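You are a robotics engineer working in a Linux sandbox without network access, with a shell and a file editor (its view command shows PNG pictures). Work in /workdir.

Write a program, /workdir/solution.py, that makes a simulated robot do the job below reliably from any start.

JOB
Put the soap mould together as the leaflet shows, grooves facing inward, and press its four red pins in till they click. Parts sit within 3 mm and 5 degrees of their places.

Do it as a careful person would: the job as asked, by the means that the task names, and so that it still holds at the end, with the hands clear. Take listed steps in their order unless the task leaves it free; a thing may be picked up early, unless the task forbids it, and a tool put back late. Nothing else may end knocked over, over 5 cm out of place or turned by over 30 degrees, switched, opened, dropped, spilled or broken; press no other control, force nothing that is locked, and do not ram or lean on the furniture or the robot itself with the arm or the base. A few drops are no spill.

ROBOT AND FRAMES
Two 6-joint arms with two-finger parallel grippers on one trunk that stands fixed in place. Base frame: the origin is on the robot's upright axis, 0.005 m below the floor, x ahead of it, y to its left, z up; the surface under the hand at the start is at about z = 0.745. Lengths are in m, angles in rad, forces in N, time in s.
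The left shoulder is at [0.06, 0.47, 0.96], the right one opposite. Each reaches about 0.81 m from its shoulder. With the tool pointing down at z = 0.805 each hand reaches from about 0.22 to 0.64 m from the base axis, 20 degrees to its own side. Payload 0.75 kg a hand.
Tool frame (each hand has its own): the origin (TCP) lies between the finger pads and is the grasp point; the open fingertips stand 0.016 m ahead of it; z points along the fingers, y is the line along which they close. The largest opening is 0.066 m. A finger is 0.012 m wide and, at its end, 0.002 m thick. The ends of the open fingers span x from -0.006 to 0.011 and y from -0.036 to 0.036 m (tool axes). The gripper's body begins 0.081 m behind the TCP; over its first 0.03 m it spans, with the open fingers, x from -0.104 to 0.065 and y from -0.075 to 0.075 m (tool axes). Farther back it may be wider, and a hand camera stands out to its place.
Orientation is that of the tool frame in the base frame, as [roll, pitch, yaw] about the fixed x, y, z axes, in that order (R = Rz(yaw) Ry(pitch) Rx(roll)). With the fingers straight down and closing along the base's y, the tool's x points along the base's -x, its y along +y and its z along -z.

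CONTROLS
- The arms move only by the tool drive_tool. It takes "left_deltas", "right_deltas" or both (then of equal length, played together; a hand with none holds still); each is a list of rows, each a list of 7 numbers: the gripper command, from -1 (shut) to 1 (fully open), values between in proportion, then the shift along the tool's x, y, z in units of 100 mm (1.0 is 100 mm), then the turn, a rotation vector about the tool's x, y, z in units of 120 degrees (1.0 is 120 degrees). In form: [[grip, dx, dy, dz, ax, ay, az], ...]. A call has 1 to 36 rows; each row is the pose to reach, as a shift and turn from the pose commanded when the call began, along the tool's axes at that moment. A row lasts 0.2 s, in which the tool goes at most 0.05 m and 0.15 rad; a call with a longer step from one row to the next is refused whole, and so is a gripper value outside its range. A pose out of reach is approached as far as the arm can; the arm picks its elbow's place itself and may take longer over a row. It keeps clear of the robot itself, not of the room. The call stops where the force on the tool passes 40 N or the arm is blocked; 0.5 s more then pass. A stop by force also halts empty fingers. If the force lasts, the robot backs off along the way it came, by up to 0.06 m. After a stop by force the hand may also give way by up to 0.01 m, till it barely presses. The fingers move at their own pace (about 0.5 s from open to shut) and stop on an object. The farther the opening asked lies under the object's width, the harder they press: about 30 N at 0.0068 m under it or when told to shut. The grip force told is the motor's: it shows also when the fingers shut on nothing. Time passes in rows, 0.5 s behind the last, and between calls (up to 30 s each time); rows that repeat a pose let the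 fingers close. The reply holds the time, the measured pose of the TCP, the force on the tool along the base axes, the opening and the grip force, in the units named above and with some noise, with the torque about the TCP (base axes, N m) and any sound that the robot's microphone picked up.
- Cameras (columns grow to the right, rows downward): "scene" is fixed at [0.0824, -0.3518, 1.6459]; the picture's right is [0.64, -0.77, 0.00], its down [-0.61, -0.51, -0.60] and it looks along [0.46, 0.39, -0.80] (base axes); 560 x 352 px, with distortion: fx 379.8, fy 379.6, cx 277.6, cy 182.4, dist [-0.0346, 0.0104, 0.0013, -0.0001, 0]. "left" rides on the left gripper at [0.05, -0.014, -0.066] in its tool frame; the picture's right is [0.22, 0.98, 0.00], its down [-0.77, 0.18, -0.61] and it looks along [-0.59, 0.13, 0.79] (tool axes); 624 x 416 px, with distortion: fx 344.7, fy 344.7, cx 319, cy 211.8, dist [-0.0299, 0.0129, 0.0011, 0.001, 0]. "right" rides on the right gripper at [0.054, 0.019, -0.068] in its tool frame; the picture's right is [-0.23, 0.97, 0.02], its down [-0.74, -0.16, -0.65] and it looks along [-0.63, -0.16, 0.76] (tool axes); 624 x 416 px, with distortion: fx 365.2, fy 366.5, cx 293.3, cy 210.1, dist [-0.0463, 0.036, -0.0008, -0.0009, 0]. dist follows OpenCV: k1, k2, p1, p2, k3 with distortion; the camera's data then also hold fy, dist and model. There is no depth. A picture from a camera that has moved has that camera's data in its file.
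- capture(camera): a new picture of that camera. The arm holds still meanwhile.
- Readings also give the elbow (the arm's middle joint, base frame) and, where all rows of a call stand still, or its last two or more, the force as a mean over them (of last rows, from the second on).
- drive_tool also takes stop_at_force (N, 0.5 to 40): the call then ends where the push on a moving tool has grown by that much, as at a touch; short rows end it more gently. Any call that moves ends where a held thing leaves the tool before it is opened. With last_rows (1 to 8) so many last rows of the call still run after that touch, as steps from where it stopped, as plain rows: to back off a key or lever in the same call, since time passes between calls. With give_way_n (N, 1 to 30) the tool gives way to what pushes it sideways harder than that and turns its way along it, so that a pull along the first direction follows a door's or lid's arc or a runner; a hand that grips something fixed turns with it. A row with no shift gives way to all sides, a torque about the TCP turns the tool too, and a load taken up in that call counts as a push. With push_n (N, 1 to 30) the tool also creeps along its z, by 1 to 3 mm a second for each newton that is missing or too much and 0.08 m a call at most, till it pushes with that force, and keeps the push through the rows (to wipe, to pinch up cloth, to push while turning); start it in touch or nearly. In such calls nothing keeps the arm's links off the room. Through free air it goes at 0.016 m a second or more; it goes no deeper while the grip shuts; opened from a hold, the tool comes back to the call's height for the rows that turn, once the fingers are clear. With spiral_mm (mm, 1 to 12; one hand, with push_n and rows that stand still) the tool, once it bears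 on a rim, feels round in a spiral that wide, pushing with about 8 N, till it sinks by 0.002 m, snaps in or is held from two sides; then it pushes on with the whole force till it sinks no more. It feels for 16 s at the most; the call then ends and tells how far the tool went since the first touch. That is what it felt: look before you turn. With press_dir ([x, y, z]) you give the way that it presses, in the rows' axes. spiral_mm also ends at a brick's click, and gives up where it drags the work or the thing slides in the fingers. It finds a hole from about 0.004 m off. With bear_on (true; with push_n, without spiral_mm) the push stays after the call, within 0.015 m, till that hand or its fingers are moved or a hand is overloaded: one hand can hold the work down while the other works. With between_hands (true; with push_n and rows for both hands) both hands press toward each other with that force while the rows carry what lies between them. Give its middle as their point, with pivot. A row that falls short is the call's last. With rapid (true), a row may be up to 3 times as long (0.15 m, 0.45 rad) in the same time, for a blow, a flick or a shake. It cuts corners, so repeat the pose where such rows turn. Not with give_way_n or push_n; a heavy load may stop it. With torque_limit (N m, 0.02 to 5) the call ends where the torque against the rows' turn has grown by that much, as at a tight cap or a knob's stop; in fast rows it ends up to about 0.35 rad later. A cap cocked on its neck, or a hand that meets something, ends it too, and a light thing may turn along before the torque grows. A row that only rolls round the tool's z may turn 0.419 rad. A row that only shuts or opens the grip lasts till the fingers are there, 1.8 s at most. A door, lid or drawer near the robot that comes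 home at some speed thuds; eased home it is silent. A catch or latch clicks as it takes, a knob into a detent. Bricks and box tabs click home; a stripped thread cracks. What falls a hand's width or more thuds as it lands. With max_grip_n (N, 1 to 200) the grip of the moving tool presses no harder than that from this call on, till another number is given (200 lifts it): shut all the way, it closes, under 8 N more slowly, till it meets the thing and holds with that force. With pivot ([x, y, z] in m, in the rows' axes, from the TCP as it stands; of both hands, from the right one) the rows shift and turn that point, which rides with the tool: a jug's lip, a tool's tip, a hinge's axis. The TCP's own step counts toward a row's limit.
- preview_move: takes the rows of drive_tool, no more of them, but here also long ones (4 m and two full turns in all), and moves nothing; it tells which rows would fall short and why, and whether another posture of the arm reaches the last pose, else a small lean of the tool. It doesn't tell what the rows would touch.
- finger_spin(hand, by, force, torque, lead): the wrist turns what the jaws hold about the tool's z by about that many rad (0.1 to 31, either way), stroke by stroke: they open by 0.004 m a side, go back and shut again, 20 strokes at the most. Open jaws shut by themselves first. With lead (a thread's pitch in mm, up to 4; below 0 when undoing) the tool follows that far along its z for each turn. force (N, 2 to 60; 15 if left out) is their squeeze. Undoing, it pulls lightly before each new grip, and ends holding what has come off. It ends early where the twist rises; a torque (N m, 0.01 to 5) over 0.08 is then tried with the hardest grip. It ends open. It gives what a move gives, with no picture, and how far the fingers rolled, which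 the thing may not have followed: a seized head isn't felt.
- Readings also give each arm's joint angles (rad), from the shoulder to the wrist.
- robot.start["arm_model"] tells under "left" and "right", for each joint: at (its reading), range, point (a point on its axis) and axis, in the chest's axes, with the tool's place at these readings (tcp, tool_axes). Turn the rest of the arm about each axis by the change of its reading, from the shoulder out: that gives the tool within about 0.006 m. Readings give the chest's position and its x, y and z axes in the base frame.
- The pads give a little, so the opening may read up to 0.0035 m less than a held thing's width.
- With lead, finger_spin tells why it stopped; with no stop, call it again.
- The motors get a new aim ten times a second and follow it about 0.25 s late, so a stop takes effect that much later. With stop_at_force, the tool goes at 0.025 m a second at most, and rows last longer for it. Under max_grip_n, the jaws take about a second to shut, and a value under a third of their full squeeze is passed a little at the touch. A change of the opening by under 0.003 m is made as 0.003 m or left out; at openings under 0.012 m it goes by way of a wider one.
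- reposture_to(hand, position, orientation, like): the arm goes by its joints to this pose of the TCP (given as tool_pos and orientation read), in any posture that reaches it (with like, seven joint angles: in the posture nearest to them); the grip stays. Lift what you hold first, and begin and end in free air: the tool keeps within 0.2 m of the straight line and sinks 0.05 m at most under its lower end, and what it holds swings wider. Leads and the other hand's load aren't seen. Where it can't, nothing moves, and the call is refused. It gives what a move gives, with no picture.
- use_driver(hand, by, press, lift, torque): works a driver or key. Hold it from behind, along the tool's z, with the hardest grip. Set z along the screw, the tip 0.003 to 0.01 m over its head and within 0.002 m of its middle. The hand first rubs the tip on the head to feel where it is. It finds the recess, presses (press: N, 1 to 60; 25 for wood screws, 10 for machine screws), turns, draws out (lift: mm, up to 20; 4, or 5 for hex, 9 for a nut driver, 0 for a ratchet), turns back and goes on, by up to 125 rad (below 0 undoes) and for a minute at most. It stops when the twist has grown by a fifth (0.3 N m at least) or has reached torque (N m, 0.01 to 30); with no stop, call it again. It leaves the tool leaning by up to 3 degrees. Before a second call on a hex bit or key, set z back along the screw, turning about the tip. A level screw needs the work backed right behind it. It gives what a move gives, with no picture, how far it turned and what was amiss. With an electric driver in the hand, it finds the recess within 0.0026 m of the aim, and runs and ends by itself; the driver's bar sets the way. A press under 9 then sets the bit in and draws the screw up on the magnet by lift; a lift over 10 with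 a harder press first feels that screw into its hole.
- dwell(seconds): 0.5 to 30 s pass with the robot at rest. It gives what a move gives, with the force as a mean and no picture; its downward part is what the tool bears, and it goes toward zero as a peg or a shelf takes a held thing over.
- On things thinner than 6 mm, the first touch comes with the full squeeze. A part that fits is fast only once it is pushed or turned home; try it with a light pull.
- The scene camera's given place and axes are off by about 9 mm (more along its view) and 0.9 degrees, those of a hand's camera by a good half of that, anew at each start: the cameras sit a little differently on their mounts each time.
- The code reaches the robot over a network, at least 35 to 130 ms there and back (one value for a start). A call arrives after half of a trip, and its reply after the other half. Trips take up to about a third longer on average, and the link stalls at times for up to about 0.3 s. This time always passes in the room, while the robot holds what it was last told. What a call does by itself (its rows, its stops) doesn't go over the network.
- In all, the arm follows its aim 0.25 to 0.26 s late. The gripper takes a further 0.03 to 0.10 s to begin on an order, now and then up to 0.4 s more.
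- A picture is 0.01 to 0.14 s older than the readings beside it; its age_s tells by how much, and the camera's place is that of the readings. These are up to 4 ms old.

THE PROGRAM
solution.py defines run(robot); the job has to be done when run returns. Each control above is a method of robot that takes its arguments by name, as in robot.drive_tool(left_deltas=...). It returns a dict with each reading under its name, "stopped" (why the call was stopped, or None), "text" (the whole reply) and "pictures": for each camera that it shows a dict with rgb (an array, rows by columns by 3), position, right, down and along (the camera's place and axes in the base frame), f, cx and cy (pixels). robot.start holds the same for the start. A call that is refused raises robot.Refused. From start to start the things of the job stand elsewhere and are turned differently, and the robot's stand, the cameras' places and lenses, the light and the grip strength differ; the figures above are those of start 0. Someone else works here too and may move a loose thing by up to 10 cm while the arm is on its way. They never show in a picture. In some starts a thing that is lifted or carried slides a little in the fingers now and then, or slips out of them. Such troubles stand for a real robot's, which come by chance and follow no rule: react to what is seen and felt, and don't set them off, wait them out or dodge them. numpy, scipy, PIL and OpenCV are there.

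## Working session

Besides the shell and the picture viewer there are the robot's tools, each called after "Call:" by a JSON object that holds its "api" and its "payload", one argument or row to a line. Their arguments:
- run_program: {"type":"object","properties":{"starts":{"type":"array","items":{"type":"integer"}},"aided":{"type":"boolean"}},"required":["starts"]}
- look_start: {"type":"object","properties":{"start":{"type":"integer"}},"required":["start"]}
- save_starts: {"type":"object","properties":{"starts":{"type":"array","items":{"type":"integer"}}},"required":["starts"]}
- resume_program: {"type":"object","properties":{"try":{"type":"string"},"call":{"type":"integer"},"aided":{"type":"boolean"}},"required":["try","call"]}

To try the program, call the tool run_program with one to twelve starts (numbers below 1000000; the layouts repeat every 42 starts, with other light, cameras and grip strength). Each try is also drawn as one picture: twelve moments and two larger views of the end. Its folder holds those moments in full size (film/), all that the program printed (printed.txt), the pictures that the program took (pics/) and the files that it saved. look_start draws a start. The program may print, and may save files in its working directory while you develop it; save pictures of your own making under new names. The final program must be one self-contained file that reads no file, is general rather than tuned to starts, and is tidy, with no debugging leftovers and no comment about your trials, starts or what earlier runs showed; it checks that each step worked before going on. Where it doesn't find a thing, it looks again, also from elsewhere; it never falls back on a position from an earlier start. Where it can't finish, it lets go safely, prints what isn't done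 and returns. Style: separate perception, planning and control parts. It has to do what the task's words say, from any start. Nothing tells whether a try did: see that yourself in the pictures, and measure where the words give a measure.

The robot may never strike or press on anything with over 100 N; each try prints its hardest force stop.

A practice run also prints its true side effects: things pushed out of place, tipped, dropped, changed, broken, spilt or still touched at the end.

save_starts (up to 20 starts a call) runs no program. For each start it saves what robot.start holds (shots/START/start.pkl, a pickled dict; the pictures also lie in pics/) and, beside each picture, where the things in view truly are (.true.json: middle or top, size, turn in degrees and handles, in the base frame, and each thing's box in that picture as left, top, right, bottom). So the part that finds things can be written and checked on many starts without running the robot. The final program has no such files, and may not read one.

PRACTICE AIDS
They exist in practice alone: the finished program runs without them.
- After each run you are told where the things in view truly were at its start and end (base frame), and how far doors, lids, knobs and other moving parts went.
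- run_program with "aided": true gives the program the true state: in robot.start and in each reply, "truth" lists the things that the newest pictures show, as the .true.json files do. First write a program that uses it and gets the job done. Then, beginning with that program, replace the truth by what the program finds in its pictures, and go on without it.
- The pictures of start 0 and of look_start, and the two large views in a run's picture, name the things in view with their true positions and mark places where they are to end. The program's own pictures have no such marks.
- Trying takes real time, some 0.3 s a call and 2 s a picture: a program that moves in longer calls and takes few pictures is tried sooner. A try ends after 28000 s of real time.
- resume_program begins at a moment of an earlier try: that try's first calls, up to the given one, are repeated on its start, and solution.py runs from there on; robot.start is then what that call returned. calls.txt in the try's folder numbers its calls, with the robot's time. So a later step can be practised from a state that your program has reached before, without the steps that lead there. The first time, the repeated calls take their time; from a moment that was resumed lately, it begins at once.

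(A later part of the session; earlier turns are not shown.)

```bash
cd /workdir && wc -l src/* && cat src/i_driver.py
```

```text
   112 src/a_geometry.py
   122 src/b_robot.py
   299 src/c_parts.py
   288 src/d_vision.py
   323 src/e_finding.py
   130 src/f_tracking.py
   158 src/g_planning.py
   325 src/h_routes.py
   200 src/i_driver.py
   262 src/j_skills.py
   144 src/k_job.py
  2363 total
# ==================================================================================================
# Control: driving the soft arms. A joint moves only once its command leads it by more than its
# play. Pure shifts are carried out precisely; turns are not, and very small ones are left out.
# ==================================================================================================

ROW_SHIFT, ROW_TURN = 0.1, 120 * DEG  # the units of drive_tool
LEAST_TURN = 0.011
FREE_PACE, LOADED_PACE, SLOW_PACE = (0.042, 0.13), (0.036, 0.12), (0.012, 0.06)  # most in one row
JOINT_GRAIN = np.array([0.6, 0.8, 1.0, 1.2, 1.2, 1.2]) * 1e-3  # the least motion that shows
SAG = np.array([0, -10, 5, 2, -5, 0]) * 1e-3  # the lead that bears the arm's weight
PLAY = np.array([4.2, 27.5, 5.2, 2.2, 1.6, 3.0]) * 1e-3  # the shoulder's is per metre of reach
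STIFFNESS = np.array([130, 300, 280, 60, 60, 40])  # N m per rad
EASE = np.array([0.6, 0.85, 0.5, 0, 0, 0])  # the share of its play by which an idle joint may be led
DRAG_DOWN, WALL_WEIGHT = 2.3, 0.9  # N, as they show at the wrist


def read_joints(reading, side):
    """Joint angles that agree with the tool's reading and, where that is coarse, with their own."""
    tcp = frame(Rotation.from_euler("xyz", reading[f"{side}_orientation"]).as_matrix(),
                np.subtract(reading[f"{side}_tool_pos"], SHOULDER[side]))
    joints = solve_joints(tcp)
    misfit = np.copysign(np.delete(reading[f"{side}_joint angles"], 2), joints) - joints
    slopes = (solve_joints(nudge(tcp, 1e-6 * np.eye(6)[3:])) - joints) / 1e-6
    return joints + np.linalg.solve(slopes @ slopes.T + np.eye(3), slopes @ misfit) @ slopes


def play(joints):
    return PLAY * [1, length(link_frames(joints)[3][:2, 3]), 1, 1, 1, 1]


class Driver:
    """Turns joint paths into rows for drive_tool, and keeps the arms' models up to date."""

    def __init__(self, robot):
        self.robot, self.arms = robot, []
        for side in SIDES:
            tool = shift(*SHOULDER[side]) @ link_frames(read_joints(robot.start, side))[-1]
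            picture = robot.capture(camera=side)["pictures"][side]
            self.arms.append(Arm(side, inverse(tool) @ camera_pose(picture), picture))
        self.push, self.clicks = {}, 0
        self.take_in(robot.start)
        self.command = {arm: arm.joints - SAG for arm in self.arms}
        self.jaws = {arm: FULL_OPENING for arm in self.arms}

    def take_in(self, reading):
        self.reading = {key: value for key, value in reading.items() if key != "pictures"}  #DBG
        self.clicks += "click" in reading.get("text", "").lower()
        for arm in self.arms:
            arm.joints, arm.opening = read_joints(reading, arm.side), reading[f"{arm.side}_opening"]
            wrist = apply(arm.tool(), [0, 0, -WRIST_TO_TCP])
            wrench = np.r_[reading[f"{arm.side}_ft_force"], reading[f"{arm.side}_wrist_torque"]]
            torque = -arm.jacobian(wrist)[:, 1] @ wrench
            self.push[arm] = torque / length(wrist[:2] - arm.mount[:2, 3]) - DRAG_DOWN
            if arm.load:
                arm.load.pose = arm.tool() @ arm.hold
                self.push[arm] += WALL_WEIGHT * ("wall" in arm.load.kind)

    def capture(self, arm=None):
        name = arm.side if arm else "scene"
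        return View(self.robot.capture(camera=name)["pictures"][name], self.arms, arm)

    def send(self, arm, commands):
        """Plays joint commands, one to a row; tells whether all of them ran."""
        start, stopped = arm.joints, False
        for first in range(0, len(commands), 36):
            origin = link_frames(self.command[arm] + SAG)[-1]
            poses = link_frames(np.array(commands[first:first + 36]) + SAG)[-1]
            rows = offset(inverse(origin) @ poses, np.eye(4))
            for row, previous in zip(rows, [np.zeros(6), *rows]):
                if length(row[3:] - previous[3:]) < LEAST_TURN:
                    row[3:] = previous[3:]
            grip = np.full(len(rows), np.clip(2 * self.jaws[arm] / FULL_OPENING - 1, -1, 1))
            deltas = np.c_[grip, rows[:, :3] / ROW_SHIFT, rows[:, 3:] / ROW_TURN]
            reply = self.robot.drive_tool(**{f"{arm.side}_deltas": deltas.tolist()})
            self.take_in(reply)
            self.command[arm] = solve_joints(origin @ nudge(np.eye(4), rows[-1])) - SAG
            if stopped := bool(reply["stopped"]):
                break
        if stopped or self.push[arm] < 1.5:
            self.reckon_command(arm, start, [*commands[:-1], self.command[arm]])
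        for hand in self.arms:
            if hand.load and hand.opening < EMPTY_OPENING:
                raise Setback(f"the {hand.load.kind} slipped out of the {hand.side} hand")
        return not stopped

    def reckon_command(self, arm, start, commands):
        """Renews the record of the command from where the joints are and which way they came."""
        expected, width, motion = start, play(arm.joints), arm.joints - start
        for command in commands:
            expected = np.clip(expected, command - width, command + width)
        unforeseen = (expected == start) & (np.abs(motion) > 1.5 * JOINT_GRAIN)
        lead = np.where(unforeseen, np.sign(motion) * width, commands[-1] - expected)
        self.command[arm] = arm.joints + lead

    def rows(self, arm, commands, pace):
        """Thins a path of joint commands out to as few rows as the pace allows."""
        commands = joint_path([self.command[arm], *commands], 0.008)
        poses = link_frames(commands)[-1]
        steps = offset(poses[1:], poses[:-1])
        time = np.r_[0, np.cumsum((length(steps.reshape(-1, 2, 3)) / pace).max(1))]
        count = int(time[-1]) + 1
        return [*commands[np.searchsorted(time, np.arange(1, count) * time[-1] / count)], commands[-1]]

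    def transit(self, arm, way):
        rows = self.rows(arm, way[1:], LOADED_PACE if arm.load else FREE_PACE)
        if not self.send(arm, rows + rows[-1:]) or travel(arm.joints, way[-1]) > 0.25:
            raise Setback(f"the {arm.side} arm was stopped on its way")

    def glide(self, arm, goal, pace=SLOW_PACE):
        """Takes up the joints' play, then moves the tool along a straight line."""
        twist = offset(goal, arm.tool())
        count = int(max(length(twist[:3]) / pace[0], length(twist[3:]) / pace[1])) + 1
        path = arm.solve(nudge(arm.tool(), np.linspace(0, twist, count + 1)))
        if joint_margin(path).min() < min(joint_margin(arm.joints) - 0.02, -0.08):
            raise Setback(f"the {arm.side} arm cannot reach that far")
        commands, reached = [self.command[arm]], arm.joints
        for joints in path[1:]:
            moving = np.abs(joints - reached) > JOINT_GRAIN
            lead = np.sign(joints - reached) * play(joints)
            for aim in (reached, joints) if len(commands) == 1 else (joints,):
                commands.append(np.where(moving, aim + lead, commands[-1]))
            reached = np.where(moving, joints, reached)
        return self.send(arm, joint_path(commands, 0.14)[1:])

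    def best_shift(self, arm, slopes, wanted, guess):
        """The pure shift of the command that does most of what is wanted, and what it leaves undone."""
        joints_per_shift = np.linalg.inv(arm.jacobian(arm.tool()[:3, 3]))[:, :3]
        widths = np.outer((0.8, 1.15), play(arm.joints))[:, None]
        slack = np.clip(self.command[arm] - arm.joints, -play(arm.joints), play(arm.joints))
        present = self.command[arm] - arm.joints + slack * (widths / play(arm.joints) - 1)
        for reach, step in ((0.008, 0.0008), (0.0012, 0.0002)):
            shifts = guess + grid(*[span(reach, step)] * 3)
            leads = present + shifts @ joints_per_shift.T
            left = wanted - (leads - np.clip(leads, -widths, widths)) @ slopes.T
            best = np.argmin((left ** 2).sum(2).mean(0) + length(shifts) / 0.04)
            guess = shifts[best]
        return guess, left[:, best].mean(0)

    def best_command(self, arm, slopes, wanted):
        """The command that does what is wanted with the fewest joints, reversed as little as may be."""
        present, width, options = self.command[arm] - arm.joints, play(arm.joints), []
        for used in grid(*[(0, 1)] * 6):
            columns = slopes * used
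            change = np.linalg.solve(columns.T @ columns + np.eye(6) / 0.1 ** 2, columns.T @ wanted)
            scatter = 0.3 * JOINT_GRAIN ** 2 + (0.08 * (np.sign(change) * width - present)) ** 2
            cost = np.sum((columns @ change - wanted) ** 2) + (columns ** 2 @ scatter).sum()
            options.append((cost, change))
        change = min(options, key=lambda option: option[0])[1]
        at_ease = np.clip(present, -EASE * width, EASE * width)
        return arm.joints + np.where(change != 0, change + np.sign(change) * width, at_ease)

    def trim(self, arm, points, misses, weights, may_turn=True):
        """Makes up small misses of points that ride with the tool, if it can by a pure shift."""
        slopes = np.vstack([weight @ arm.jacobian(point)[:3] for point, weight in zip(points, weights)])
        wanted = (weights @ misses[..., None]).ravel()
        step, left = self.best_shift(arm, slopes, wanted, misses.mean(0))
        if not may_turn or np.abs(left).max() < 0.9:
            note("   shift", step / MM, left)  #DBG
            return self.shift_by(arm, step)
        command = self.best_command(arm, slopes, wanted)
        poses = link_frames(np.array([self.command[arm], command]))[-1]
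        rows = self.rows(arm, [command], FREE_PACE)
        if length(offset(*poses)[3:]) < 1.5 * LEAST_TURN:  # so go by a detour within the shoulder's play
            detour = 1.5 * np.copysign(play(arm.joints), arm.joints - command) * np.eye(6)[1]
            rows = [command + detour, command]
        note("   turn", (command - self.command[arm]) * 1e3, len(rows))  #DBG
        return self.send(arm, rows)

    def shift_by(self, arm, step):
        steps = np.linspace(0, step, int(length(step) / 0.005) + 2)[1:]
        pose = link_frames(self.command[arm] + SAG)[-1]
        return self.send(arm, solve_joints(shift(*steps.T) @ pose) - SAG)

    def settle(self, arm, goal, marks, tolerances, riding=np.eye(4), tries=5):
        """Trims a frame that rides with the tool to a goal, till its marks are within tolerances."""
        weights = goal[:3, :3].T / np.array(tolerances)[..., None]
        for attempt in range(tries + 1):
            points, patience = apply(arm.tool() @ riding, marks), 1 + 0.5 * attempt / max(tries, 1)
            misses = apply(goal, marks) - points
            note("  settle", misses[:2] @ goal[:3, :3] / MM, self.push[arm])  #DBG
            if np.abs(weights @ misses[..., None]).max() < patience:
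                return True
            if attempt < tries:
                self.trim(arm, points, misses, weights / patience)
        return False

    def press(self, arm, point, force):
        """Leans a point that rides with the tool straight down, with about this force."""
        bend = -force * arm.jacobian(point)[2] / STIFFNESS
        command = arm.joints + bend + np.clip(bend / 0.005, -1, 1) * play(arm.joints)
        rows = self.rows(arm, [command], (0.005, 0.025))
        return self.send(arm, rows + rows[-1:])

    def drag(self, arm, goal):
        """Commands a pose, however far the tool trails it."""
        return self.send(arm, self.rows(arm, [arm.solve(goal)], (0.003, 0.02)))

    def set_jaws(self, arm, opening, rows=2):
        self.jaws[arm] = opening
        self.send(arm, [self.command[arm]] * rows)
```

```bash
cd /workdir && cat src/j_skills.py
```

```text
# ==================================================================================================
# Control: looking, picking and handing over
# ==================================================================================================

TIP_AND_PALM = np.array([[0, 0, 0.01], [0, 0, -0.05], [0.06, 0, 0.01]])  # marks to steer a hand by


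class Skills:
    def __init__(self, driver, bench):
        self.driver, self.bench = driver, bench

    def go(self, arm, posture):
        """Takes an arm to a posture through free air, sending the other one to rest if need be."""
        other = self.bench.other(arm)
        crowded = gap_between(arm.balls(posture, loaded=True), other.balls()) < ELBOW_ROOM
        way = None if crowded and not other.load else plan_transit(self.bench, arm, posture)
        if way is None and not other.load and (away := plan_transit(self.bench, other, REST)) is not None:
            self.driver.transit(other, away)
            way = plan_transit(self.bench, arm, posture)
        if way is None:
            raise Setback(f"the {arm.side} arm finds no free way")
        self.driver.transit(arm, way)

    def look(self, arm, target, distance, earlier=()):
        self.driver.jaws[arm] = FULL_OPENING
        self.go(arm, plan_look(self.bench, arm, target, distance, earlier))
        return self.driver.capture(arm)

    def reach(self, arm, goal, tolerance):
        """Takes the open hand straight to a pose, to within a tolerance across its fingers."""
        tolerances = np.array([[2, 1, 2], [9, 4, 9], [9, 3, 9]]) * tolerance
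        if not self.driver.glide(arm, goal) or self.driver.push[arm] > 5:
            raise Setback(f"the {arm.side} hand met something")
        self.driver.settle(arm, goal, TIP_AND_PALM, tolerances, tries=3)

    def rise(self, arm, height=HOVER):
        self.driver.glide(arm, shift(z=height) @ arm.tool())

    def grip(self, arm, part, width):
        self.driver.set_jaws(arm, 0, rows=4)
        note(" grip", arm.opening / MM, width / MM, self.driver.reading[f"{arm.side}_gripper_force"])  #DBG
        if not max(width - 0.0055, EMPTY_OPENING) < arm.opening < width + 0.003:
            self.driver.set_jaws(arm, max(width, arm.opening) + 0.012)
            raise Setback(f"the {arm.side} hand missed the {part.kind}")
        arm.load, arm.hold = part, inverse(arm.tool()) @ part.pose

    def release(self, arm, room):
        arm.load = None
        self.driver.set_jaws(arm, min(arm.opening + room, FULL_OPENING), rows=3)

    def pick(self, arm, part, grasp):
        driver, bench = self.driver, self.bench
        variant = pick_variants(part)[0][pick_costs(bench, arm, part, grasp[None]).argmin()]
        overview = self.look(arm, part.middle, 0.15 + 0.3 * part.size[0])
        if not track_part([overview], bench, part):
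            raise Setback(f"the {part.kind} is not where it was")
        self.go(arm, arm.solve(shift(z=HOVER) @ part.pose @ variant @ grasp.poses))
        close_up = driver.capture(arm)
        if not track_part([overview, close_up], bench, part) or belied([close_up], bench, [part]):
            raise Setback(f"the {part.kind} has been moved")
        goal = part.pose @ variant @ grasp.poses
        driver.jaws[arm] = pick_openings(bench, part, goal[None], grasp.widths[None])[0][0]
        goal = shift(z=max(bench.table - lowest_tip(goal, driver.jaws[arm]) - 0.5 * MM, 0)) @ goal
        self.reach(arm, shift(z=0.03) @ goal, 1.2 * MM)
        self.reach(arm, goal, 0.8 * MM)
        self.grip(arm, part, grasp.widths)
        arm.hold = arm.hold @ variant
        self.rise(arm, HOVER + 0.01)

    def hand_over(self, giver, grasp):
        driver, bench = self.driver, self.bench
        taker, part = bench.other(giver), giver.load
        driver.jaws[taker] = FULL_OPENING
        self.go(giver, giver.solve(plan_meeting(bench, giver, grasp) @ inverse(giver.hold)))
        self.go(taker, plan_watch(bench, taker, [giver.joints]))
        views = [driver.capture(taker), driver.capture(giver)]
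        find_load(views, bench, giver, carried=True)
        self.go(taker, taker.solve(part.pose @ grasp.poses @ shift(z=-HOVER)))
        views.append(driver.capture(taker))
        found = find_load(views, bench, giver)
        keep("hold", views, part, bench.parts)  #DBG
        if not found:
            raise Setback(f"the {part.kind} cannot be made out in the {giver.side} hand")
        goal = part.pose @ grasp.poses
        driver.jaws[taker] = grasp.widths + 0.014
        try:
            self.reach(taker, goal @ shift(z=-0.03), 2 * MM)
            self.reach(taker, goal, 0.8 * MM)
            self.grip(taker, part, grasp.widths)
            self.release(giver, 0.018)
        finally:
            idle = giver if taker.load else taker
            driver.glide(idle, idle.tool() @ shift(z=-HOVER), LOADED_PACE)

    def put_down(self, arm):
        driver, goal = self.driver, plan_put_down(self.bench, arm)
        self.go(arm, arm.solve(shift(z=HOVER + 0.02) @ goal))
        for height in np.arange(0.045, -0.011, -0.005):
            if not driver.glide(arm, shift(z=height) @ goal) or driver.push[arm] > 2.5:
                break
        self.release(arm, 0.02)
        self.rise(arm)

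    def draw_base(self, arm, tool, hook, distance):
        """Hooks the shut fingers behind the liner and draws the base toward the robot."""
        driver, base = self.driver, self.bench.base
        way, fingers = -base.pose[:3, 1], finger_points(0, np.linspace(FINGERTIP, 0, 17)).reshape(-1, 3)
        low = apply(inverse(base.pose) @ tool, fingers) - hook
        slack = low[low[:, 2] < LINER[2] * MM, 1].min()
        driver.jaws[arm] = 0
        self.go(arm, arm.solve(shift(z=HOVER) @ tool))
        self.reach(arm, shift(z=0.01) @ tool, 1.5 * MM)
        driver.glide(arm, shift(z=-0.004) @ tool)
        for aim in np.arange(0.004, slack + distance + 0.04, 0.004):
            ran = driver.drag(arm, shift(*aim * way) @ shift(z=-0.008) @ tool)
            moved = arm.tool()[:3, 3] - tool[:3, 3]
            note(" drag", aim / MM, moved @ base.pose[:3, :3] / MM, np.array(driver.reading[f"{arm.side}_ft_force"]))  #DBG
            if not ran or moved @ way > slack + distance - 0.003:
                break
        base.pose = drawn(base, hook, moved @ way - slack)
        self.rise(arm)


# ==================================================================================================
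# Control: setting a part into its seat while the other hand's camera watches
# ==================================================================================================

STEP_DOWN = 0.008  # so little that a part which is caught bears only a few newtons


class Fitting:
    """One hand's work of setting its load into a seat."""

    def __init__(self, skills, arm, index):
        self.skills, self.driver, self.bench = skills, skills.driver, skills.bench
        self.arm, self.part, self.index = arm, arm.load, index
        self.gate, self.is_pin = GATES[self.part.kind] * MM * self.part.scale, self.part.kind == "pin"
        self.variant = self.choose_variant()

    def choose_variant(self):
        held = Grasps(inverse(self.arm.hold)[None], np.array([self.arm.opening + 0.002]), None)
        costs = place_costs(self.bench, self.arm, self.part, self.index, held, 0.03)
        if not np.isfinite(costs.min()):
            raise Setback(f"the {self.part.kind} has slid too far in the fingers")
        return seat_variants(self.part)[0][costs.argmin()]

    def goal(self, height):
        """Where the part should be at a height over its seat; a pin draws the walls there with it."""
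        place = self.bench.seat_pose if self.is_pin and height < 0.7 * self.gate else self.bench.berth
        return shift(z=height) @ place(self.part.kind, self.index) @ self.variant

    def height(self):
        """How far the highest of the part's leading points is over its place."""
        marks = self.part.marks[:-1]
        return (apply(self.part.pose, marks) - apply(self.goal(0), marks))[:, 2].max()

    def move_to(self, height, wiggle=0.0):
        self.driver.glide(self.arm, self.goal(height) @ inverse(self.arm.hold), wiggle=wiggle)

    def watch(self, carried=False):
        views = [self.driver.capture(arm) for arm in self.bench.arms]
        found = find_load(views, self.bench, self.arm, carried)
        keep("watch", views, self.part, self.bench.parts)  #DBG
        if not found:
            raise Setback(f"the {self.part.kind} cannot be made out in the {self.arm.side} hand")
        track_mould(views, self.bench, self.arm)
        note(" AT", (apply(self.part.pose, self.part.marks) - apply(self.goal(0), self.part.marks)) @ self.goal(0)[:3, :3] / MM, "push", self.driver.push[self.arm])  #DBG
        keep("watch", views, self.part, self.bench.parts)  #DBG

    def approach(self):
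        arm, watcher = self.arm, self.bench.other(self.arm)
        heights = self.gate + 0.004, 0, HOVER + 0.015
        postures = [arm.solve(self.goal(height) @ inverse(arm.hold)) for height in heights]
        self.skills.go(arm, postures[-1])
        self.driver.jaws[watcher] = FULL_OPENING
        self.skills.go(watcher, plan_watch(self.bench, watcher, postures))
        self.watch(carried=True)
        self.variant = self.choose_variant()
        self.move_to(self.gate + 0.012)
        self.watch()

    def line_up(self, height, leeway=1.8, tries=8):
        """Trims the part to its place at a height, give or take a leeway (in mm) up and down."""
        marks = self.part.marks
        tolerances = np.array([[0.6, 0.5, leeway]] * (len(marks) - 1) + [[2, 1.2, 9]]) * MM
        for _ in range(3):
            self.driver.settle(self.arm, self.goal(height), marks, tolerances, self.arm.hold, tries)
            self.watch()
            if self.driver.settle(self.arm, self.goal(height), marks, 1.5 * tolerances, self.arm.hold, 0):
                break

    def sink(self, wiggle, home):
        """Lowers the part step by step till it is under a height, or is caught; tells which."""
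        while (height := self.height()) > home:
            aim = height - STEP_DOWN if height > STEP_DOWN + 0.001 else -0.003
            self.move_to(aim, wiggle)
            self.watch()
            if self.height() > max(aim + 0.0035, home):
                return False
        return True

    def insert(self):
        height, home = self.gate + 0.003, 0.008 if self.is_pin else 0.0018
        for attempt in range(10):
            self.move_to(height)
            self.line_up(height)
            if self.sink(min(0.005 + 0.002 * attempt, 0.012), home):
                note("INSERTED", self.part.kind, self.index, "attempt", attempt)  #DBG
                return
            note("CAUGHT", self.part.kind, self.index, self.height() / MM)  #DBG
            checkpoint(self.skills.job, "caught")  #DBG
            height = self.height() + 0.003
            self.move_to(height + 0.004)
            self.watch()
        raise Setback(f"the {self.part.kind} does not go in")

    def stand(self):
        """Stands a long wall beside the liner. Nothing guides it, so it is trimmed as it touches."""
        for attempt in range(5):
            aside = shift(y=-(1.2 + 0.4 * attempt) * MM) @ inverse(self.arm.hold)
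            for height in (self.gate + 0.003, 0.001):
                self.driver.glide(self.arm, self.goal(height) @ aside)
            self.watch()
            if self.height() < 0.003:
                self.line_up(0.4 * MM, leeway=0.9, tries=16)
                if self.height() < 0.002:
                    return
        raise Setback("the long wall does not come down on the board")

    def click_in(self):
        clicks = self.driver.clicks
        for force in (8, 14, 20, 26, 32):
            self.driver.press(self.arm, self.part.middle, force)
            note(" press", force, self.driver.push[self.arm], self.height() / MM, np.array(self.driver.reading[f"{self.arm.side}_ft_force"]))  #DBG
            if self.driver.clicks > clicks:
                break
        self.driver.press(self.arm, self.part.middle, -1)

    def inspect(self):
        """Measures where the part has come to rest, now that it has been let go."""
        part, bench = self.part, self.bench
        part.pose, part.seat, part.checked = part.pose @ inverse(self.variant), self.index, False
        views = [self.driver.capture(arm) for arm in bench.arms]
        follow(views, bench, [part], 0.004)
        result = track_mould(views, bench)
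        note("PLACED", part.kind, self.index, result.quality(part), bench.misses(part) / MM)  #DBG
        keep("placed", views, part, bench.parts)  #DBG
        part.checked = True

    def perform(self):
        self.approach()
        checkpoint(self.skills.job, "over")  #DBG
        if self.part.kind == "long wall":
            self.stand()
        else:
            self.insert()
        if self.is_pin:
            self.click_in()
        self.skills.release(self.arm, 0.026 if self.part.kind == "long wall" else 0.014)
        self.skills.rise(self.arm)
        self.driver.set_jaws(self.arm, FULL_OPENING, rows=1)
        self.inspect()
```

```bash
cd /workdir && cat src/c_parts.py src/k_job.py
```

```text
# ==================================================================================================
# Models: the kit. Measures are in mm; all of them scale together by a factor that is measured.
# A flat part has x along it, z up and its origin under its middle; a wall's grooves face +y.
# A pin has its origin at its point and z toward its head.
# ==================================================================================================

BOARD, LINER = (287.4, 222.3, 16.75), (212.0, 148.6, 3.9)
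CORNER_X, CORNER_Y = 114.0, 82.3  # the pins' holes
WALL_THICKNESS, WALL_HEIGHT = 15.3, 41.8
NOTCH_WIDTH, NOTCH_DEPTH = 17.15, 21.5
GROOVE_WIDTH, GROOVE_DEPTH = 4.4, 3.83
LONG_GROOVES, SHORT_GROOVES = (-64.5, -21.5, 21.5, 64.5), (-25.4, 25.4)
DIVIDER_THICKNESS, DIVIDER_HEIGHT, SLOT_WIDTH, SLOT_DEPTH = 3.0, 36.9, 3.6, 19.3
PIN_LENGTH, PIN_RADIUS, HEAD_LENGTH, HEAD_RADIUS = 70.0, 3.55, 18.3, 9.55
PIN_SLOPE = (HEAD_RADIUS - PIN_RADIUS) / (PIN_LENGTH - HEAD_LENGTH)  # of a pin that lies flat
HEAD_RIMS = ((9.2, 52.0, -90, 0), (9.55, 67.0, 0, 45), (6.6, 70.0, 45, 90))  # radius, z, facing below, above
BLOCK, HOLDER = (172.3, 34.3, 32.0), (176.3, 95.6, 18.6)
HOLDER_FLOOR = 8.8
LEAFLET, LEAFLET_LEAN = (460.0, 30.0, 350.0), 33 * DEG  # generous: it is only to be kept clear of

COLOURS = {"mat": (95, 140, 105), "wall": (230, 170, 105), "board": (185, 128, 90),
           "white": (235, 235, 232), "blue": (95, 160, 215), "red": (220, 50, 60),
           "steel": (190, 185, 180), "block": (125, 90, 70), "holder": (80, 60, 52),
           "hole": (45, 30, 20)}
MATERIAL = {name: index for index, name in enumerate(COLOURS)}
UNPAINTED = -1


def edge_samples(points, tangents, weight, paint=UNPAINTED):
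    """Rows of point, tangent, weight, and the material that is known to lie on the left."""
    rows = np.empty((len(points), 8))
    rows[:, :3], rows[:, 3:6], rows[:, 6], rows[:, 7] = points * MM, tangents, weight, paint
    return rows


def circle(count):
    """Radial and tangential unit vectors round the z axis."""
    spokes = turn("z", np.arange(count) * 2 * np.pi / count)
    return spokes[:, :3, 0], spokes[:, :3, 1]


class Shape:
    """A rigid shape: boxes that fill it, and sample points on its edges."""

    def __init__(self):
        self.boxes = np.empty((0, 2, 3))
        self.materials = np.empty(0, int)
        self.samples = np.empty((0, 8))

    def outline(self, eye):
        """The edge samples that may show from this point of view."""
        return self.samples

    def add_box(self, low, high, material):
        self.boxes = np.concatenate([self.boxes, np.array([[low, high]]) * MM])
        self.materials = np.append(self.materials, MATERIAL[material])
        self.low, self.high = self.boxes[:, 0].min(0), self.boxes[:, 1].max(0)

    def add_edge(self, start, end, weight, trim):
        size, along = length(end - start), unit(end - start)
        trim = min(trim, size / 2)
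        count = max(1, round((size - 2 * trim) / (1.2 if size < 6 else 2 if size < 20 else 4)))
        places = trim + (np.arange(count) + 0.5) / count * (size - 2 * trim)
        self.samples = np.r_[self.samples, edge_samples(start + np.outer(places, along), along, weight)]

    def add_holes(self, centres, radius):
        radial, tangent = circle(14)
        rims = [edge_samples(c + radius * radial, tangent, 1.5, MATERIAL["hole"]) for c in centres]
        self.samples = np.vstack([self.samples, *rims])
        return self

    def add_solid(self, size, material, cuts=(), floor=0.0, trim=1.0, top=1.0, foot=0.3, upright=1.0):
        """A block less some box-shaped cuts; top, foot and upright weigh its kinds of edges."""
        low = np.array([-size[0] / 2, -size[1] / 2, floor])
        bounds = np.clip(np.reshape([(low, low + size), *cuts], (-1, 3)), low, low + size)
        planes = [np.unique(column) for column in bounds.T]
        middles = np.stack(np.meshgrid(*[(p[1:] + p[:-1]) / 2 for p in planes], indexing="ij"), -1)
        filled = np.ones(middles.shape[:3], bool)
        for cut_low, cut_high in cuts:
            filled &= ~((middles > cut_low) & (middles < cut_high)).all(-1)
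        for i, layer in enumerate(filled):
            j, k = np.nonzero(layer)
            self.add_box((planes[0][i], planes[1][j.min()], planes[2][k.min()]),
                         (planes[0][i + 1], planes[1][j.max() + 1], planes[2][k.max() + 1]), material)
        for axis in range(3):
            cells = np.moveaxis(np.pad(filled, 1), axis, 2).astype(int)
            convex = cells[1:, 1:] + cells[:-1, 1:] + cells[1:, :-1] + cells[:-1, :-1] == 1
            ends = np.argwhere(np.diff(convex, axis=2))
            ends = np.insert(ends[:, :2], axis, ends[:, 2], axis=1)
            for start, end in np.stack([planes[k][ends[:, k]] for k in range(3)], -1).reshape(-1, 2, 3):
                weight = upright if axis == 2 else foot if start[2] == floor else top
                if weight:
                    self.add_edge(start, end, weight, trim)
        return self


class PinShape(Shape):
    """A round pin, whose outline depends on the point of view."""

    def __init__(self):
        super().__init__()
        neck, head = PIN_LENGTH - HEAD_LENGTH, 0.95 * HEAD_RADIUS
        self.add_box((-PIN_RADIUS, -PIN_RADIUS, 0), (PIN_RADIUS, PIN_RADIUS, neck), "steel")
        self.add_box((-head, -head, neck), (head, head, PIN_LENGTH), "red")

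    def outline(self, eye):
        eye, neck, up = eye / MM, PIN_LENGTH - HEAD_LENGTH, np.array([0, 0, 1.0])
        facing, rows = unit(eye * [1, 1, 0]), []
        for sign in (-1, 1):
            aside = sign * np.cross(up, facing)
            shaft = PIN_RADIUS * aside + np.outer(np.arange(6, neck - 1, 1.5), up)
            to_head, rays = (neck + HEAD_LENGTH / 2) * up - shaft, unit(eye - shaft)
            clear = length(np.cross(to_head, rays)) > 1.3 * HEAD_RADIUS
            rows.append(edge_samples(shaft[clear], sign * up, 0.7, MATERIAL["steel"]))
            flank = HEAD_RADIUS * aside + np.outer(np.arange(neck + 2, PIN_LENGTH - 3.5, 1.2), up)
            rows.append(edge_samples(flank, sign * up, 1.0, MATERIAL["red"]))
        radial, tangent = circle(40)
        for radius, height, *slopes in HEAD_RIMS:
            rim = radius * radial + height * up
            lower, upper = (((np.cos(slope) * radial + np.sin(slope) * up) * (eye - rim)).sum(1) > 0
                            for slope in np.radians(slopes))
            shows = (lower != upper) & ((height > neck + 2) | (np.abs(radial @ facing) < 0.9))
            way = np.where(upper, 1, -1)[shows, None]
            rows.append(edge_samples(rim[shows], way * tangent[shows], 1.0, MATERIAL["red"]))
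        return np.vstack(rows)


def wall_shape(size, corner, grooves, notch_up):
    cuts = [((x - GROOVE_WIDTH / 2, WALL_THICKNESS / 2 - GROOVE_DEPTH, -1),
             (x + GROOVE_WIDTH / 2, 99, 99)) for x in grooves]
    bottom, top = (WALL_HEIGHT - NOTCH_DEPTH, 99) if notch_up else (-1, NOTCH_DEPTH)
    cuts += [((x - NOTCH_WIDTH / 2, -99, bottom), (x + NOTCH_WIDTH / 2, 99, top))
             for x in (-corner, corner)]
    shape = Shape().add_solid((size, WALL_THICKNESS, WALL_HEIGHT), "wall", cuts)
    return shape.add_holes(grid((-corner, corner), [0], [bottom if notch_up else WALL_HEIGHT]), 4.3)


def divider_shape(size, material, slots, slots_up):
    bottom, top = (DIVIDER_HEIGHT - SLOT_DEPTH, 99) if slots_up else (-1, SLOT_DEPTH)
    cuts = [((x - SLOT_WIDTH / 2, -99, bottom), (x + SLOT_WIDTH / 2, 99, top)) for x in slots]
    return Shape().add_solid((size, DIVIDER_THICKNESS, DIVIDER_HEIGHT), material, cuts)


SHAPES = {
    "base": Shape().add_solid(BOARD, "board", trim=8, top=0.6, foot=0.25, upright=0)
                   .add_solid(LINER, "white", floor=BOARD[2], trim=3, foot=0, upright=0)
                   .add_holes(grid((-CORNER_X, CORNER_X), (-CORNER_Y, CORNER_Y), [BOARD[2]]), 4.0),
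    "long wall": wall_shape(270.0, CORNER_X, LONG_GROOVES, True),
    "short wall": wall_shape(206.5, CORNER_Y, SHORT_GROOVES, False),
    "long divider": divider_shape(218.2, "white", LONG_GROOVES, True),
    "short divider": divider_shape(154.9, "blue", SHORT_GROOVES, False),
    "pin": PinShape(),
    "block": Shape().add_solid(BLOCK, "block", trim=4, upright=0)
                    .add_holes(grid(LONG_GROOVES, [0], [BLOCK[2]]), 4.15),
    "holder": Shape().add_solid(HOLDER, "holder", trim=4, top=0.5, foot=0.15, upright=0),
    "leaflet": Shape().add_solid(LEAFLET, "white", top=0, foot=0, upright=0),
}


def seat(x, y, z, degrees=0):
    return shift(x * MM, y * MM, z * MM) @ turn("z", degrees * DEG)


# Where the parts belong on the base, in the leaflet's order. The base's +y points away from the robot.
SEATS = {
    "long wall": [seat(0, CORNER_Y, BOARD[2], 180), seat(0, -CORNER_Y, BOARD[2])],
    "short wall": [seat(CORNER_X, 0, BOARD[2], 90), seat(-CORNER_X, 0, BOARD[2], -90)],
    "pin": [seat(x, y, BOARD[2] + WALL_HEIGHT + HEAD_LENGTH - PIN_LENGTH)
            for y in (CORNER_Y, -CORNER_Y) for x in (-CORNER_X, CORNER_X)],
    "long divider": [seat(0, y, BOARD[2] + LINER[2]) for y in SHORT_GROOVES[::-1]],
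    "short divider": [seat(x, 0, BOARD[2] + LINER[2], 90) for x in LONG_GROOVES],
}
# The kinds of parts into which each kind has to fit.
MATES = {"long wall": (), "short wall": ("long wall",), "pin": ("short wall",),
         "long divider": ("short wall",), "short divider": ("long wall", "long divider")}
# How high over its seat each kind first meets them.
GATES = {"long wall": LINER[2], "short wall": WALL_HEIGHT, "pin": PIN_LENGTH - HEAD_LENGTH,
         "long divider": WALL_HEIGHT - LINER[2], "short divider": WALL_HEIGHT - LINER[2]}


class Part:
    """One thing on the table, where it is believed to be."""

    def __init__(self, kind, pose, scale):
        self.kind, self.pose, self.scale = kind, pose, scale
        self.seat = None  # its index in SEATS once it is in the mould
        self.checked = False  # whether it has been seen to sit there properly
        self.quality = 1.0  # of the fit by which it was found

    @property
    def shape(self):
        return SHAPES[self.kind]

    @property
    def size(self):
        return (self.shape.high - self.shape.low) * self.scale

    @property
    def middle(self):
        return apply(self.pose, [0, 0, self.size[2] / 2])

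    @property
    def marks(self):
        """The points, in its own frame, by which its place is judged: the leading ones, then its top."""
        x, _, z = self.size
        ends = [[0, 0, 0]] if self.kind == "pin" else [[-x / 2, 0, 0], [x / 2, 0, 0]]
        return np.array(ends + [[0, 0, z]])

    def balls(self):
        """Balls (x, y, z, radius) that roughly fill the part, in its own frame."""
        x, y, z = self.size
        if self.kind == "pin":
            shaft = [[0, 0, h, PIN_RADIUS] for h in range(3, 52, 8)]
            head = [0, 0, PIN_LENGTH - HEAD_LENGTH / 2, HEAD_RADIUS]
            return np.array(shaft + [head]) * MM * self.scale
        radius = min(y, z) / 2
        rows = [np.linspace(radius, side - radius, int((side - 2 * radius) / 0.014 + 1.9))
                for side in (x, y, z)]
        return grid(*rows, [radius]) - [x / 2, y / 2, 0, 0]

    def gap_to(self, other):
        balls = self.balls()
        return (other.distance(apply(self.pose, balls[:, :3])) - balls[:, 3]).min()

    def distance(self, points):
        """Signed distance of points from the part, leaving out its notches and grooves."""
        local = apply(inverse(self.pose), points) / self.scale
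        shape = self.shape
        boxes = shape.boxes if len(shape.boxes) <= 2 else [(shape.low, shape.high)]
        return np.minimum.reduce([box_distance(local, *box) for box in boxes]) * self.scale


class Bench:
    """The robot's arms, the table and the things on it."""

    def __init__(self, arms, table):
        self.arms, self.table = arms, table
        self.base, self.parts = None, []
        self.outline = None  # of the table's top
        self.setbacks, self.dice = 0, np.random.default_rng(0)

    def other(self, arm):
        return self.arms[arm is self.arms[0]]

    @property
    def mould(self):
        return [self.base] + [part for part in self.parts if part.seat is not None]

    @property
    def resting(self):
        return [part for part in self.parts if all(part is not arm.load for arm in self.arms)]

    @property
    def loose(self):
        return [part for part in self.resting if part.seat is None and part.kind not in ("base", "leaflet")]

    def whim(self, count):
        """Random costs, growing with the setbacks in a row, so that a plan that failed isn't repeated."""
        return self.setbacks * self.dice.random(count)

    def inset(self, point):
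        """How far a point lies inside the table's outline."""
        return cv2.pointPolygonTest(self.outline, (float(point[0]), float(point[1])), True)

    def seat_pose(self, kind, index):
        local = SEATS[kind][index]
        return self.base.pose @ frame(local[:3, :3], local[:3, 3] * self.base.scale)

    def misses(self, part):
        """How far a seated part's marks are off their places, along the seat's axes."""
        return apply(inverse(self.seat_pose(part.kind, part.seat)) @ part.pose, part.marks) - part.marks

    def berth(self, kind, index):
        """A seat's pose, moved with the parts that are there already and that it has to fit into."""
        seat, crossings, strays = self.seat_pose(kind, index), [], []
        for mate in self.mould:
            if mate.kind in MATES[kind]:
                home = self.seat_pose(mate.kind, mate.seat)
                along, across, _ = apply(inverse(home), seat[:3, 3])
                if kind != "pin" or abs(across) < 0.01:
                    crossing = [along, 0, 0.8 * mate.size[2]]
                    crossings.append((apply(home, crossing) - seat[:3, 3]) * [1, 1, 0])
                    strays.append(apply(mate.pose, crossing) - apply(home, crossing))
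        if not strays:
            return seat
        yaw = np.cross(crossings, strays)[:, 2].sum() / (np.square(crossings).sum() + 1e-4)
        return nudge(seat, np.r_[np.mean(strays, 0)[:2], 0, 0, 0, yaw])

    def clearance(self, centres, radii, ignore=(), table=True):
        """How far each set of balls stays from the furniture and the resting things."""
        gaps = np.minimum(centres[..., 2] - self.table if table else 1.0, box_distance(centres, *PLATFORM))
        for part in self.resting:
            if part not in ignore:
                corners = apply(part.pose, grid(*zip(part.shape.low, part.shape.high)) * part.scale)
                low, high = corners.min(0) - 0.08, corners.max(0) + 0.08
                near = (centres[..., 2] < high[2]) & (centres[..., 0] > low[0])
                near &= (centres[..., 1] > low[1]) & (centres[..., 1] < high[1])
                gaps[near] = np.minimum(gaps[near], part.distance(centres[near]))
        return (gaps - radii).min(-1)
# ==================================================================================================
# The job
# ==================================================================================================

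NOMINAL_TABLE = 0.745
MOST_STEPS = 120
SURVEYS = (((0.28, 0.02), (0.34, 0.24), (0.56, 0.22), (0.47, 0.35), (0.6, 0.44), (0.38, 0.46)),
           ((0.36, 0.08), (0.22, 0.16), (0.26, 0.38), (0.5, 0.56), (0.7, 0.5), (0.68, 0.3), (0.45, 0.2)))


class Job:
    def __init__(self, robot):
        self.driver = Driver(robot)
        self.bench = Bench(self.driver.arms, NOMINAL_TABLE)
        self.skills = Skills(self.driver, self.bench)
        self.skills.job = self  #DBG

    def locate_base(self):
        bench, views = self.bench, [self.driver.capture()]
        for arm in bench.arms:
            self.skills.go(arm, REST)
        base = find_base(views + [self.driver.capture()], bench.table)
        for x, y in ((0.46, 0.06), (0.46, -0.06), (0.46, 0.2), (0.46, -0.2), (0.36, 0.01)):
            if base is None:
                arm = bench.arms[y < 0]
                base = find_base([self.skills.look(arm, np.array([x, y, bench.table]), 0.42)], bench.table)
                self.skills.go(arm, REST)
        if base is None:
            raise Setback("the mould's base is not to be seen")
        bench.base = base

    def calibrate_arms(self):
        bench, views = self.bench, []
        for arm in bench.arms:
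            for posture in plan_calibration(bench, arm, 11):
                self.skills.go(arm, posture)
                views.append(self.driver.capture(arm))
            self.skills.go(arm, REST)
        self.cal = calibrate(bench.arms, bench.base, views)
        bench.table = bench.base.pose[2, 3]
        bench.parts = [bench.base, find_leaflet(self.cal + [self.driver.capture()], bench)]

    def relocate_mould(self):
        bench, views = self.bench, []
        for distance, arm in itertools.product((0.36, 0.44), bench.arms):
            if not arm.load:
                views.append(self.skills.look(arm, bench.base.middle, distance, views))
                if len(views) > 1 and find_mould(views, bench):
                    return views
        raise Setback("the mould is not to be found")

    def take_stock(self, views):
        """Looks over the table for the loose things, and again from elsewhere if any are lacking."""
        bench = self.bench
        for targets in SURVEYS:
            for arm, sign in zip(bench.arms, (1, -1)):
                for x, y in targets:
                    views.append(self.skills.look(arm, np.array([x, sign * y, bench.table]), 0.35))
                self.skills.go(arm, REST)
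            self.survey = views  #DBG
            bench.outline = find_outline(views, bench.table)
            find_stock(views, bench)
            sure = all(part.quality > GOOD for part in bench.loose)
            if sure and not any(lacking(bench, kind) for kind in (*SEATS, "block")):
                break

    def draw_base_near(self):
        home = self.bench.base.pose
        for _ in range(3):
            plan = plan_draw(self.bench, home)
            if plan is None:
                break
            self.skills.draw_base(*plan)
            self.relocate_mould()

    def open_seats(self):
        taken = [(part.kind, part.seat) for part in self.bench.parts]
        return [(kind, k) for kind, seats in SEATS.items() for k in range(len(seats)) if (kind, k) not in taken]

    def advance(self):
        """Takes the next step toward filling one of the seats whose turn it is."""
        bench, skills, route = self.bench, self.skills, Route(np.inf)
        seats = self.open_seats()
        kind, loads = seats[0][0], [arm.load for arm in bench.arms if arm.load]
        for index in [index for each, index in seats if each == kind]:
            for part in loads or [part for part in bench.parts if part.kind == kind and part.seat is None]:
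                found = plan_route(bench, part, index, 2, route.cost)
                route = found if found.part else route
            if route.part and "long" in kind:
                break
        note("ROUTE", harness.rdesc(route))  #DBG
        if not route.part:
            raise Setback(f"no way to put in a {kind}")
        arm, grasp = route.holds[0]
        if not loads:
            skills.pick(arm, route.part, grasp)
        elif len(route.holds) > 1:
            skills.hand_over(arm, route.holds[1][1])
        else:
            Fitting(skills, arm, route.index).perform()

    def work(self):
        if self.bench.outline is None:
            self.locate_base()
            self.calibrate_arms()
            self.take_stock([])
            checkpoint(self, "survey")  #DBG
        self.cal = self.survey = None
        if len(self.bench.loose) == len(self.bench.parts) - 2:
            self.draw_base_near()
        for _ in range(MOST_STEPS):
            if not self.open_seats() or self.bench.setbacks > 1:
                break
            try:
                if self.bench.setbacks and self.upset:
                    self.recover()
                self.upset, before = False, len(self.open_seats())
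                self.advance()
                self.bench.setbacks *= len(self.open_seats()) >= before
                checkpoint(self, f"step{14 - len(self.open_seats())}")  #DBG
            except Setback as setback:
                print("Setback:", setback)
                note("SETBACK", setback)  #DBG
                self.upset = True
                self.bench.setbacks += 1
                checkpoint(self, "setback")  #DBG

    def recover(self):
        """Gets the hands clear after a setback, and looks at things anew."""
        bench, skills = self.bench, self.skills
        for arm in bench.arms:
            if arm.load and arm.opening < EMPTY_OPENING:
                bench.parts.remove(arm.load)
                arm.load = None
        for arm in bench.arms:
            if bench.clearance(*arm.balls(loaded=True)) < ELBOW_ROOM:
                skills.rise(arm)
        views = self.relocate_mould()
        if not any(arm.load for arm in bench.arms):
            self.take_stock(views)


def run(robot):
    Job(robot).work()
```

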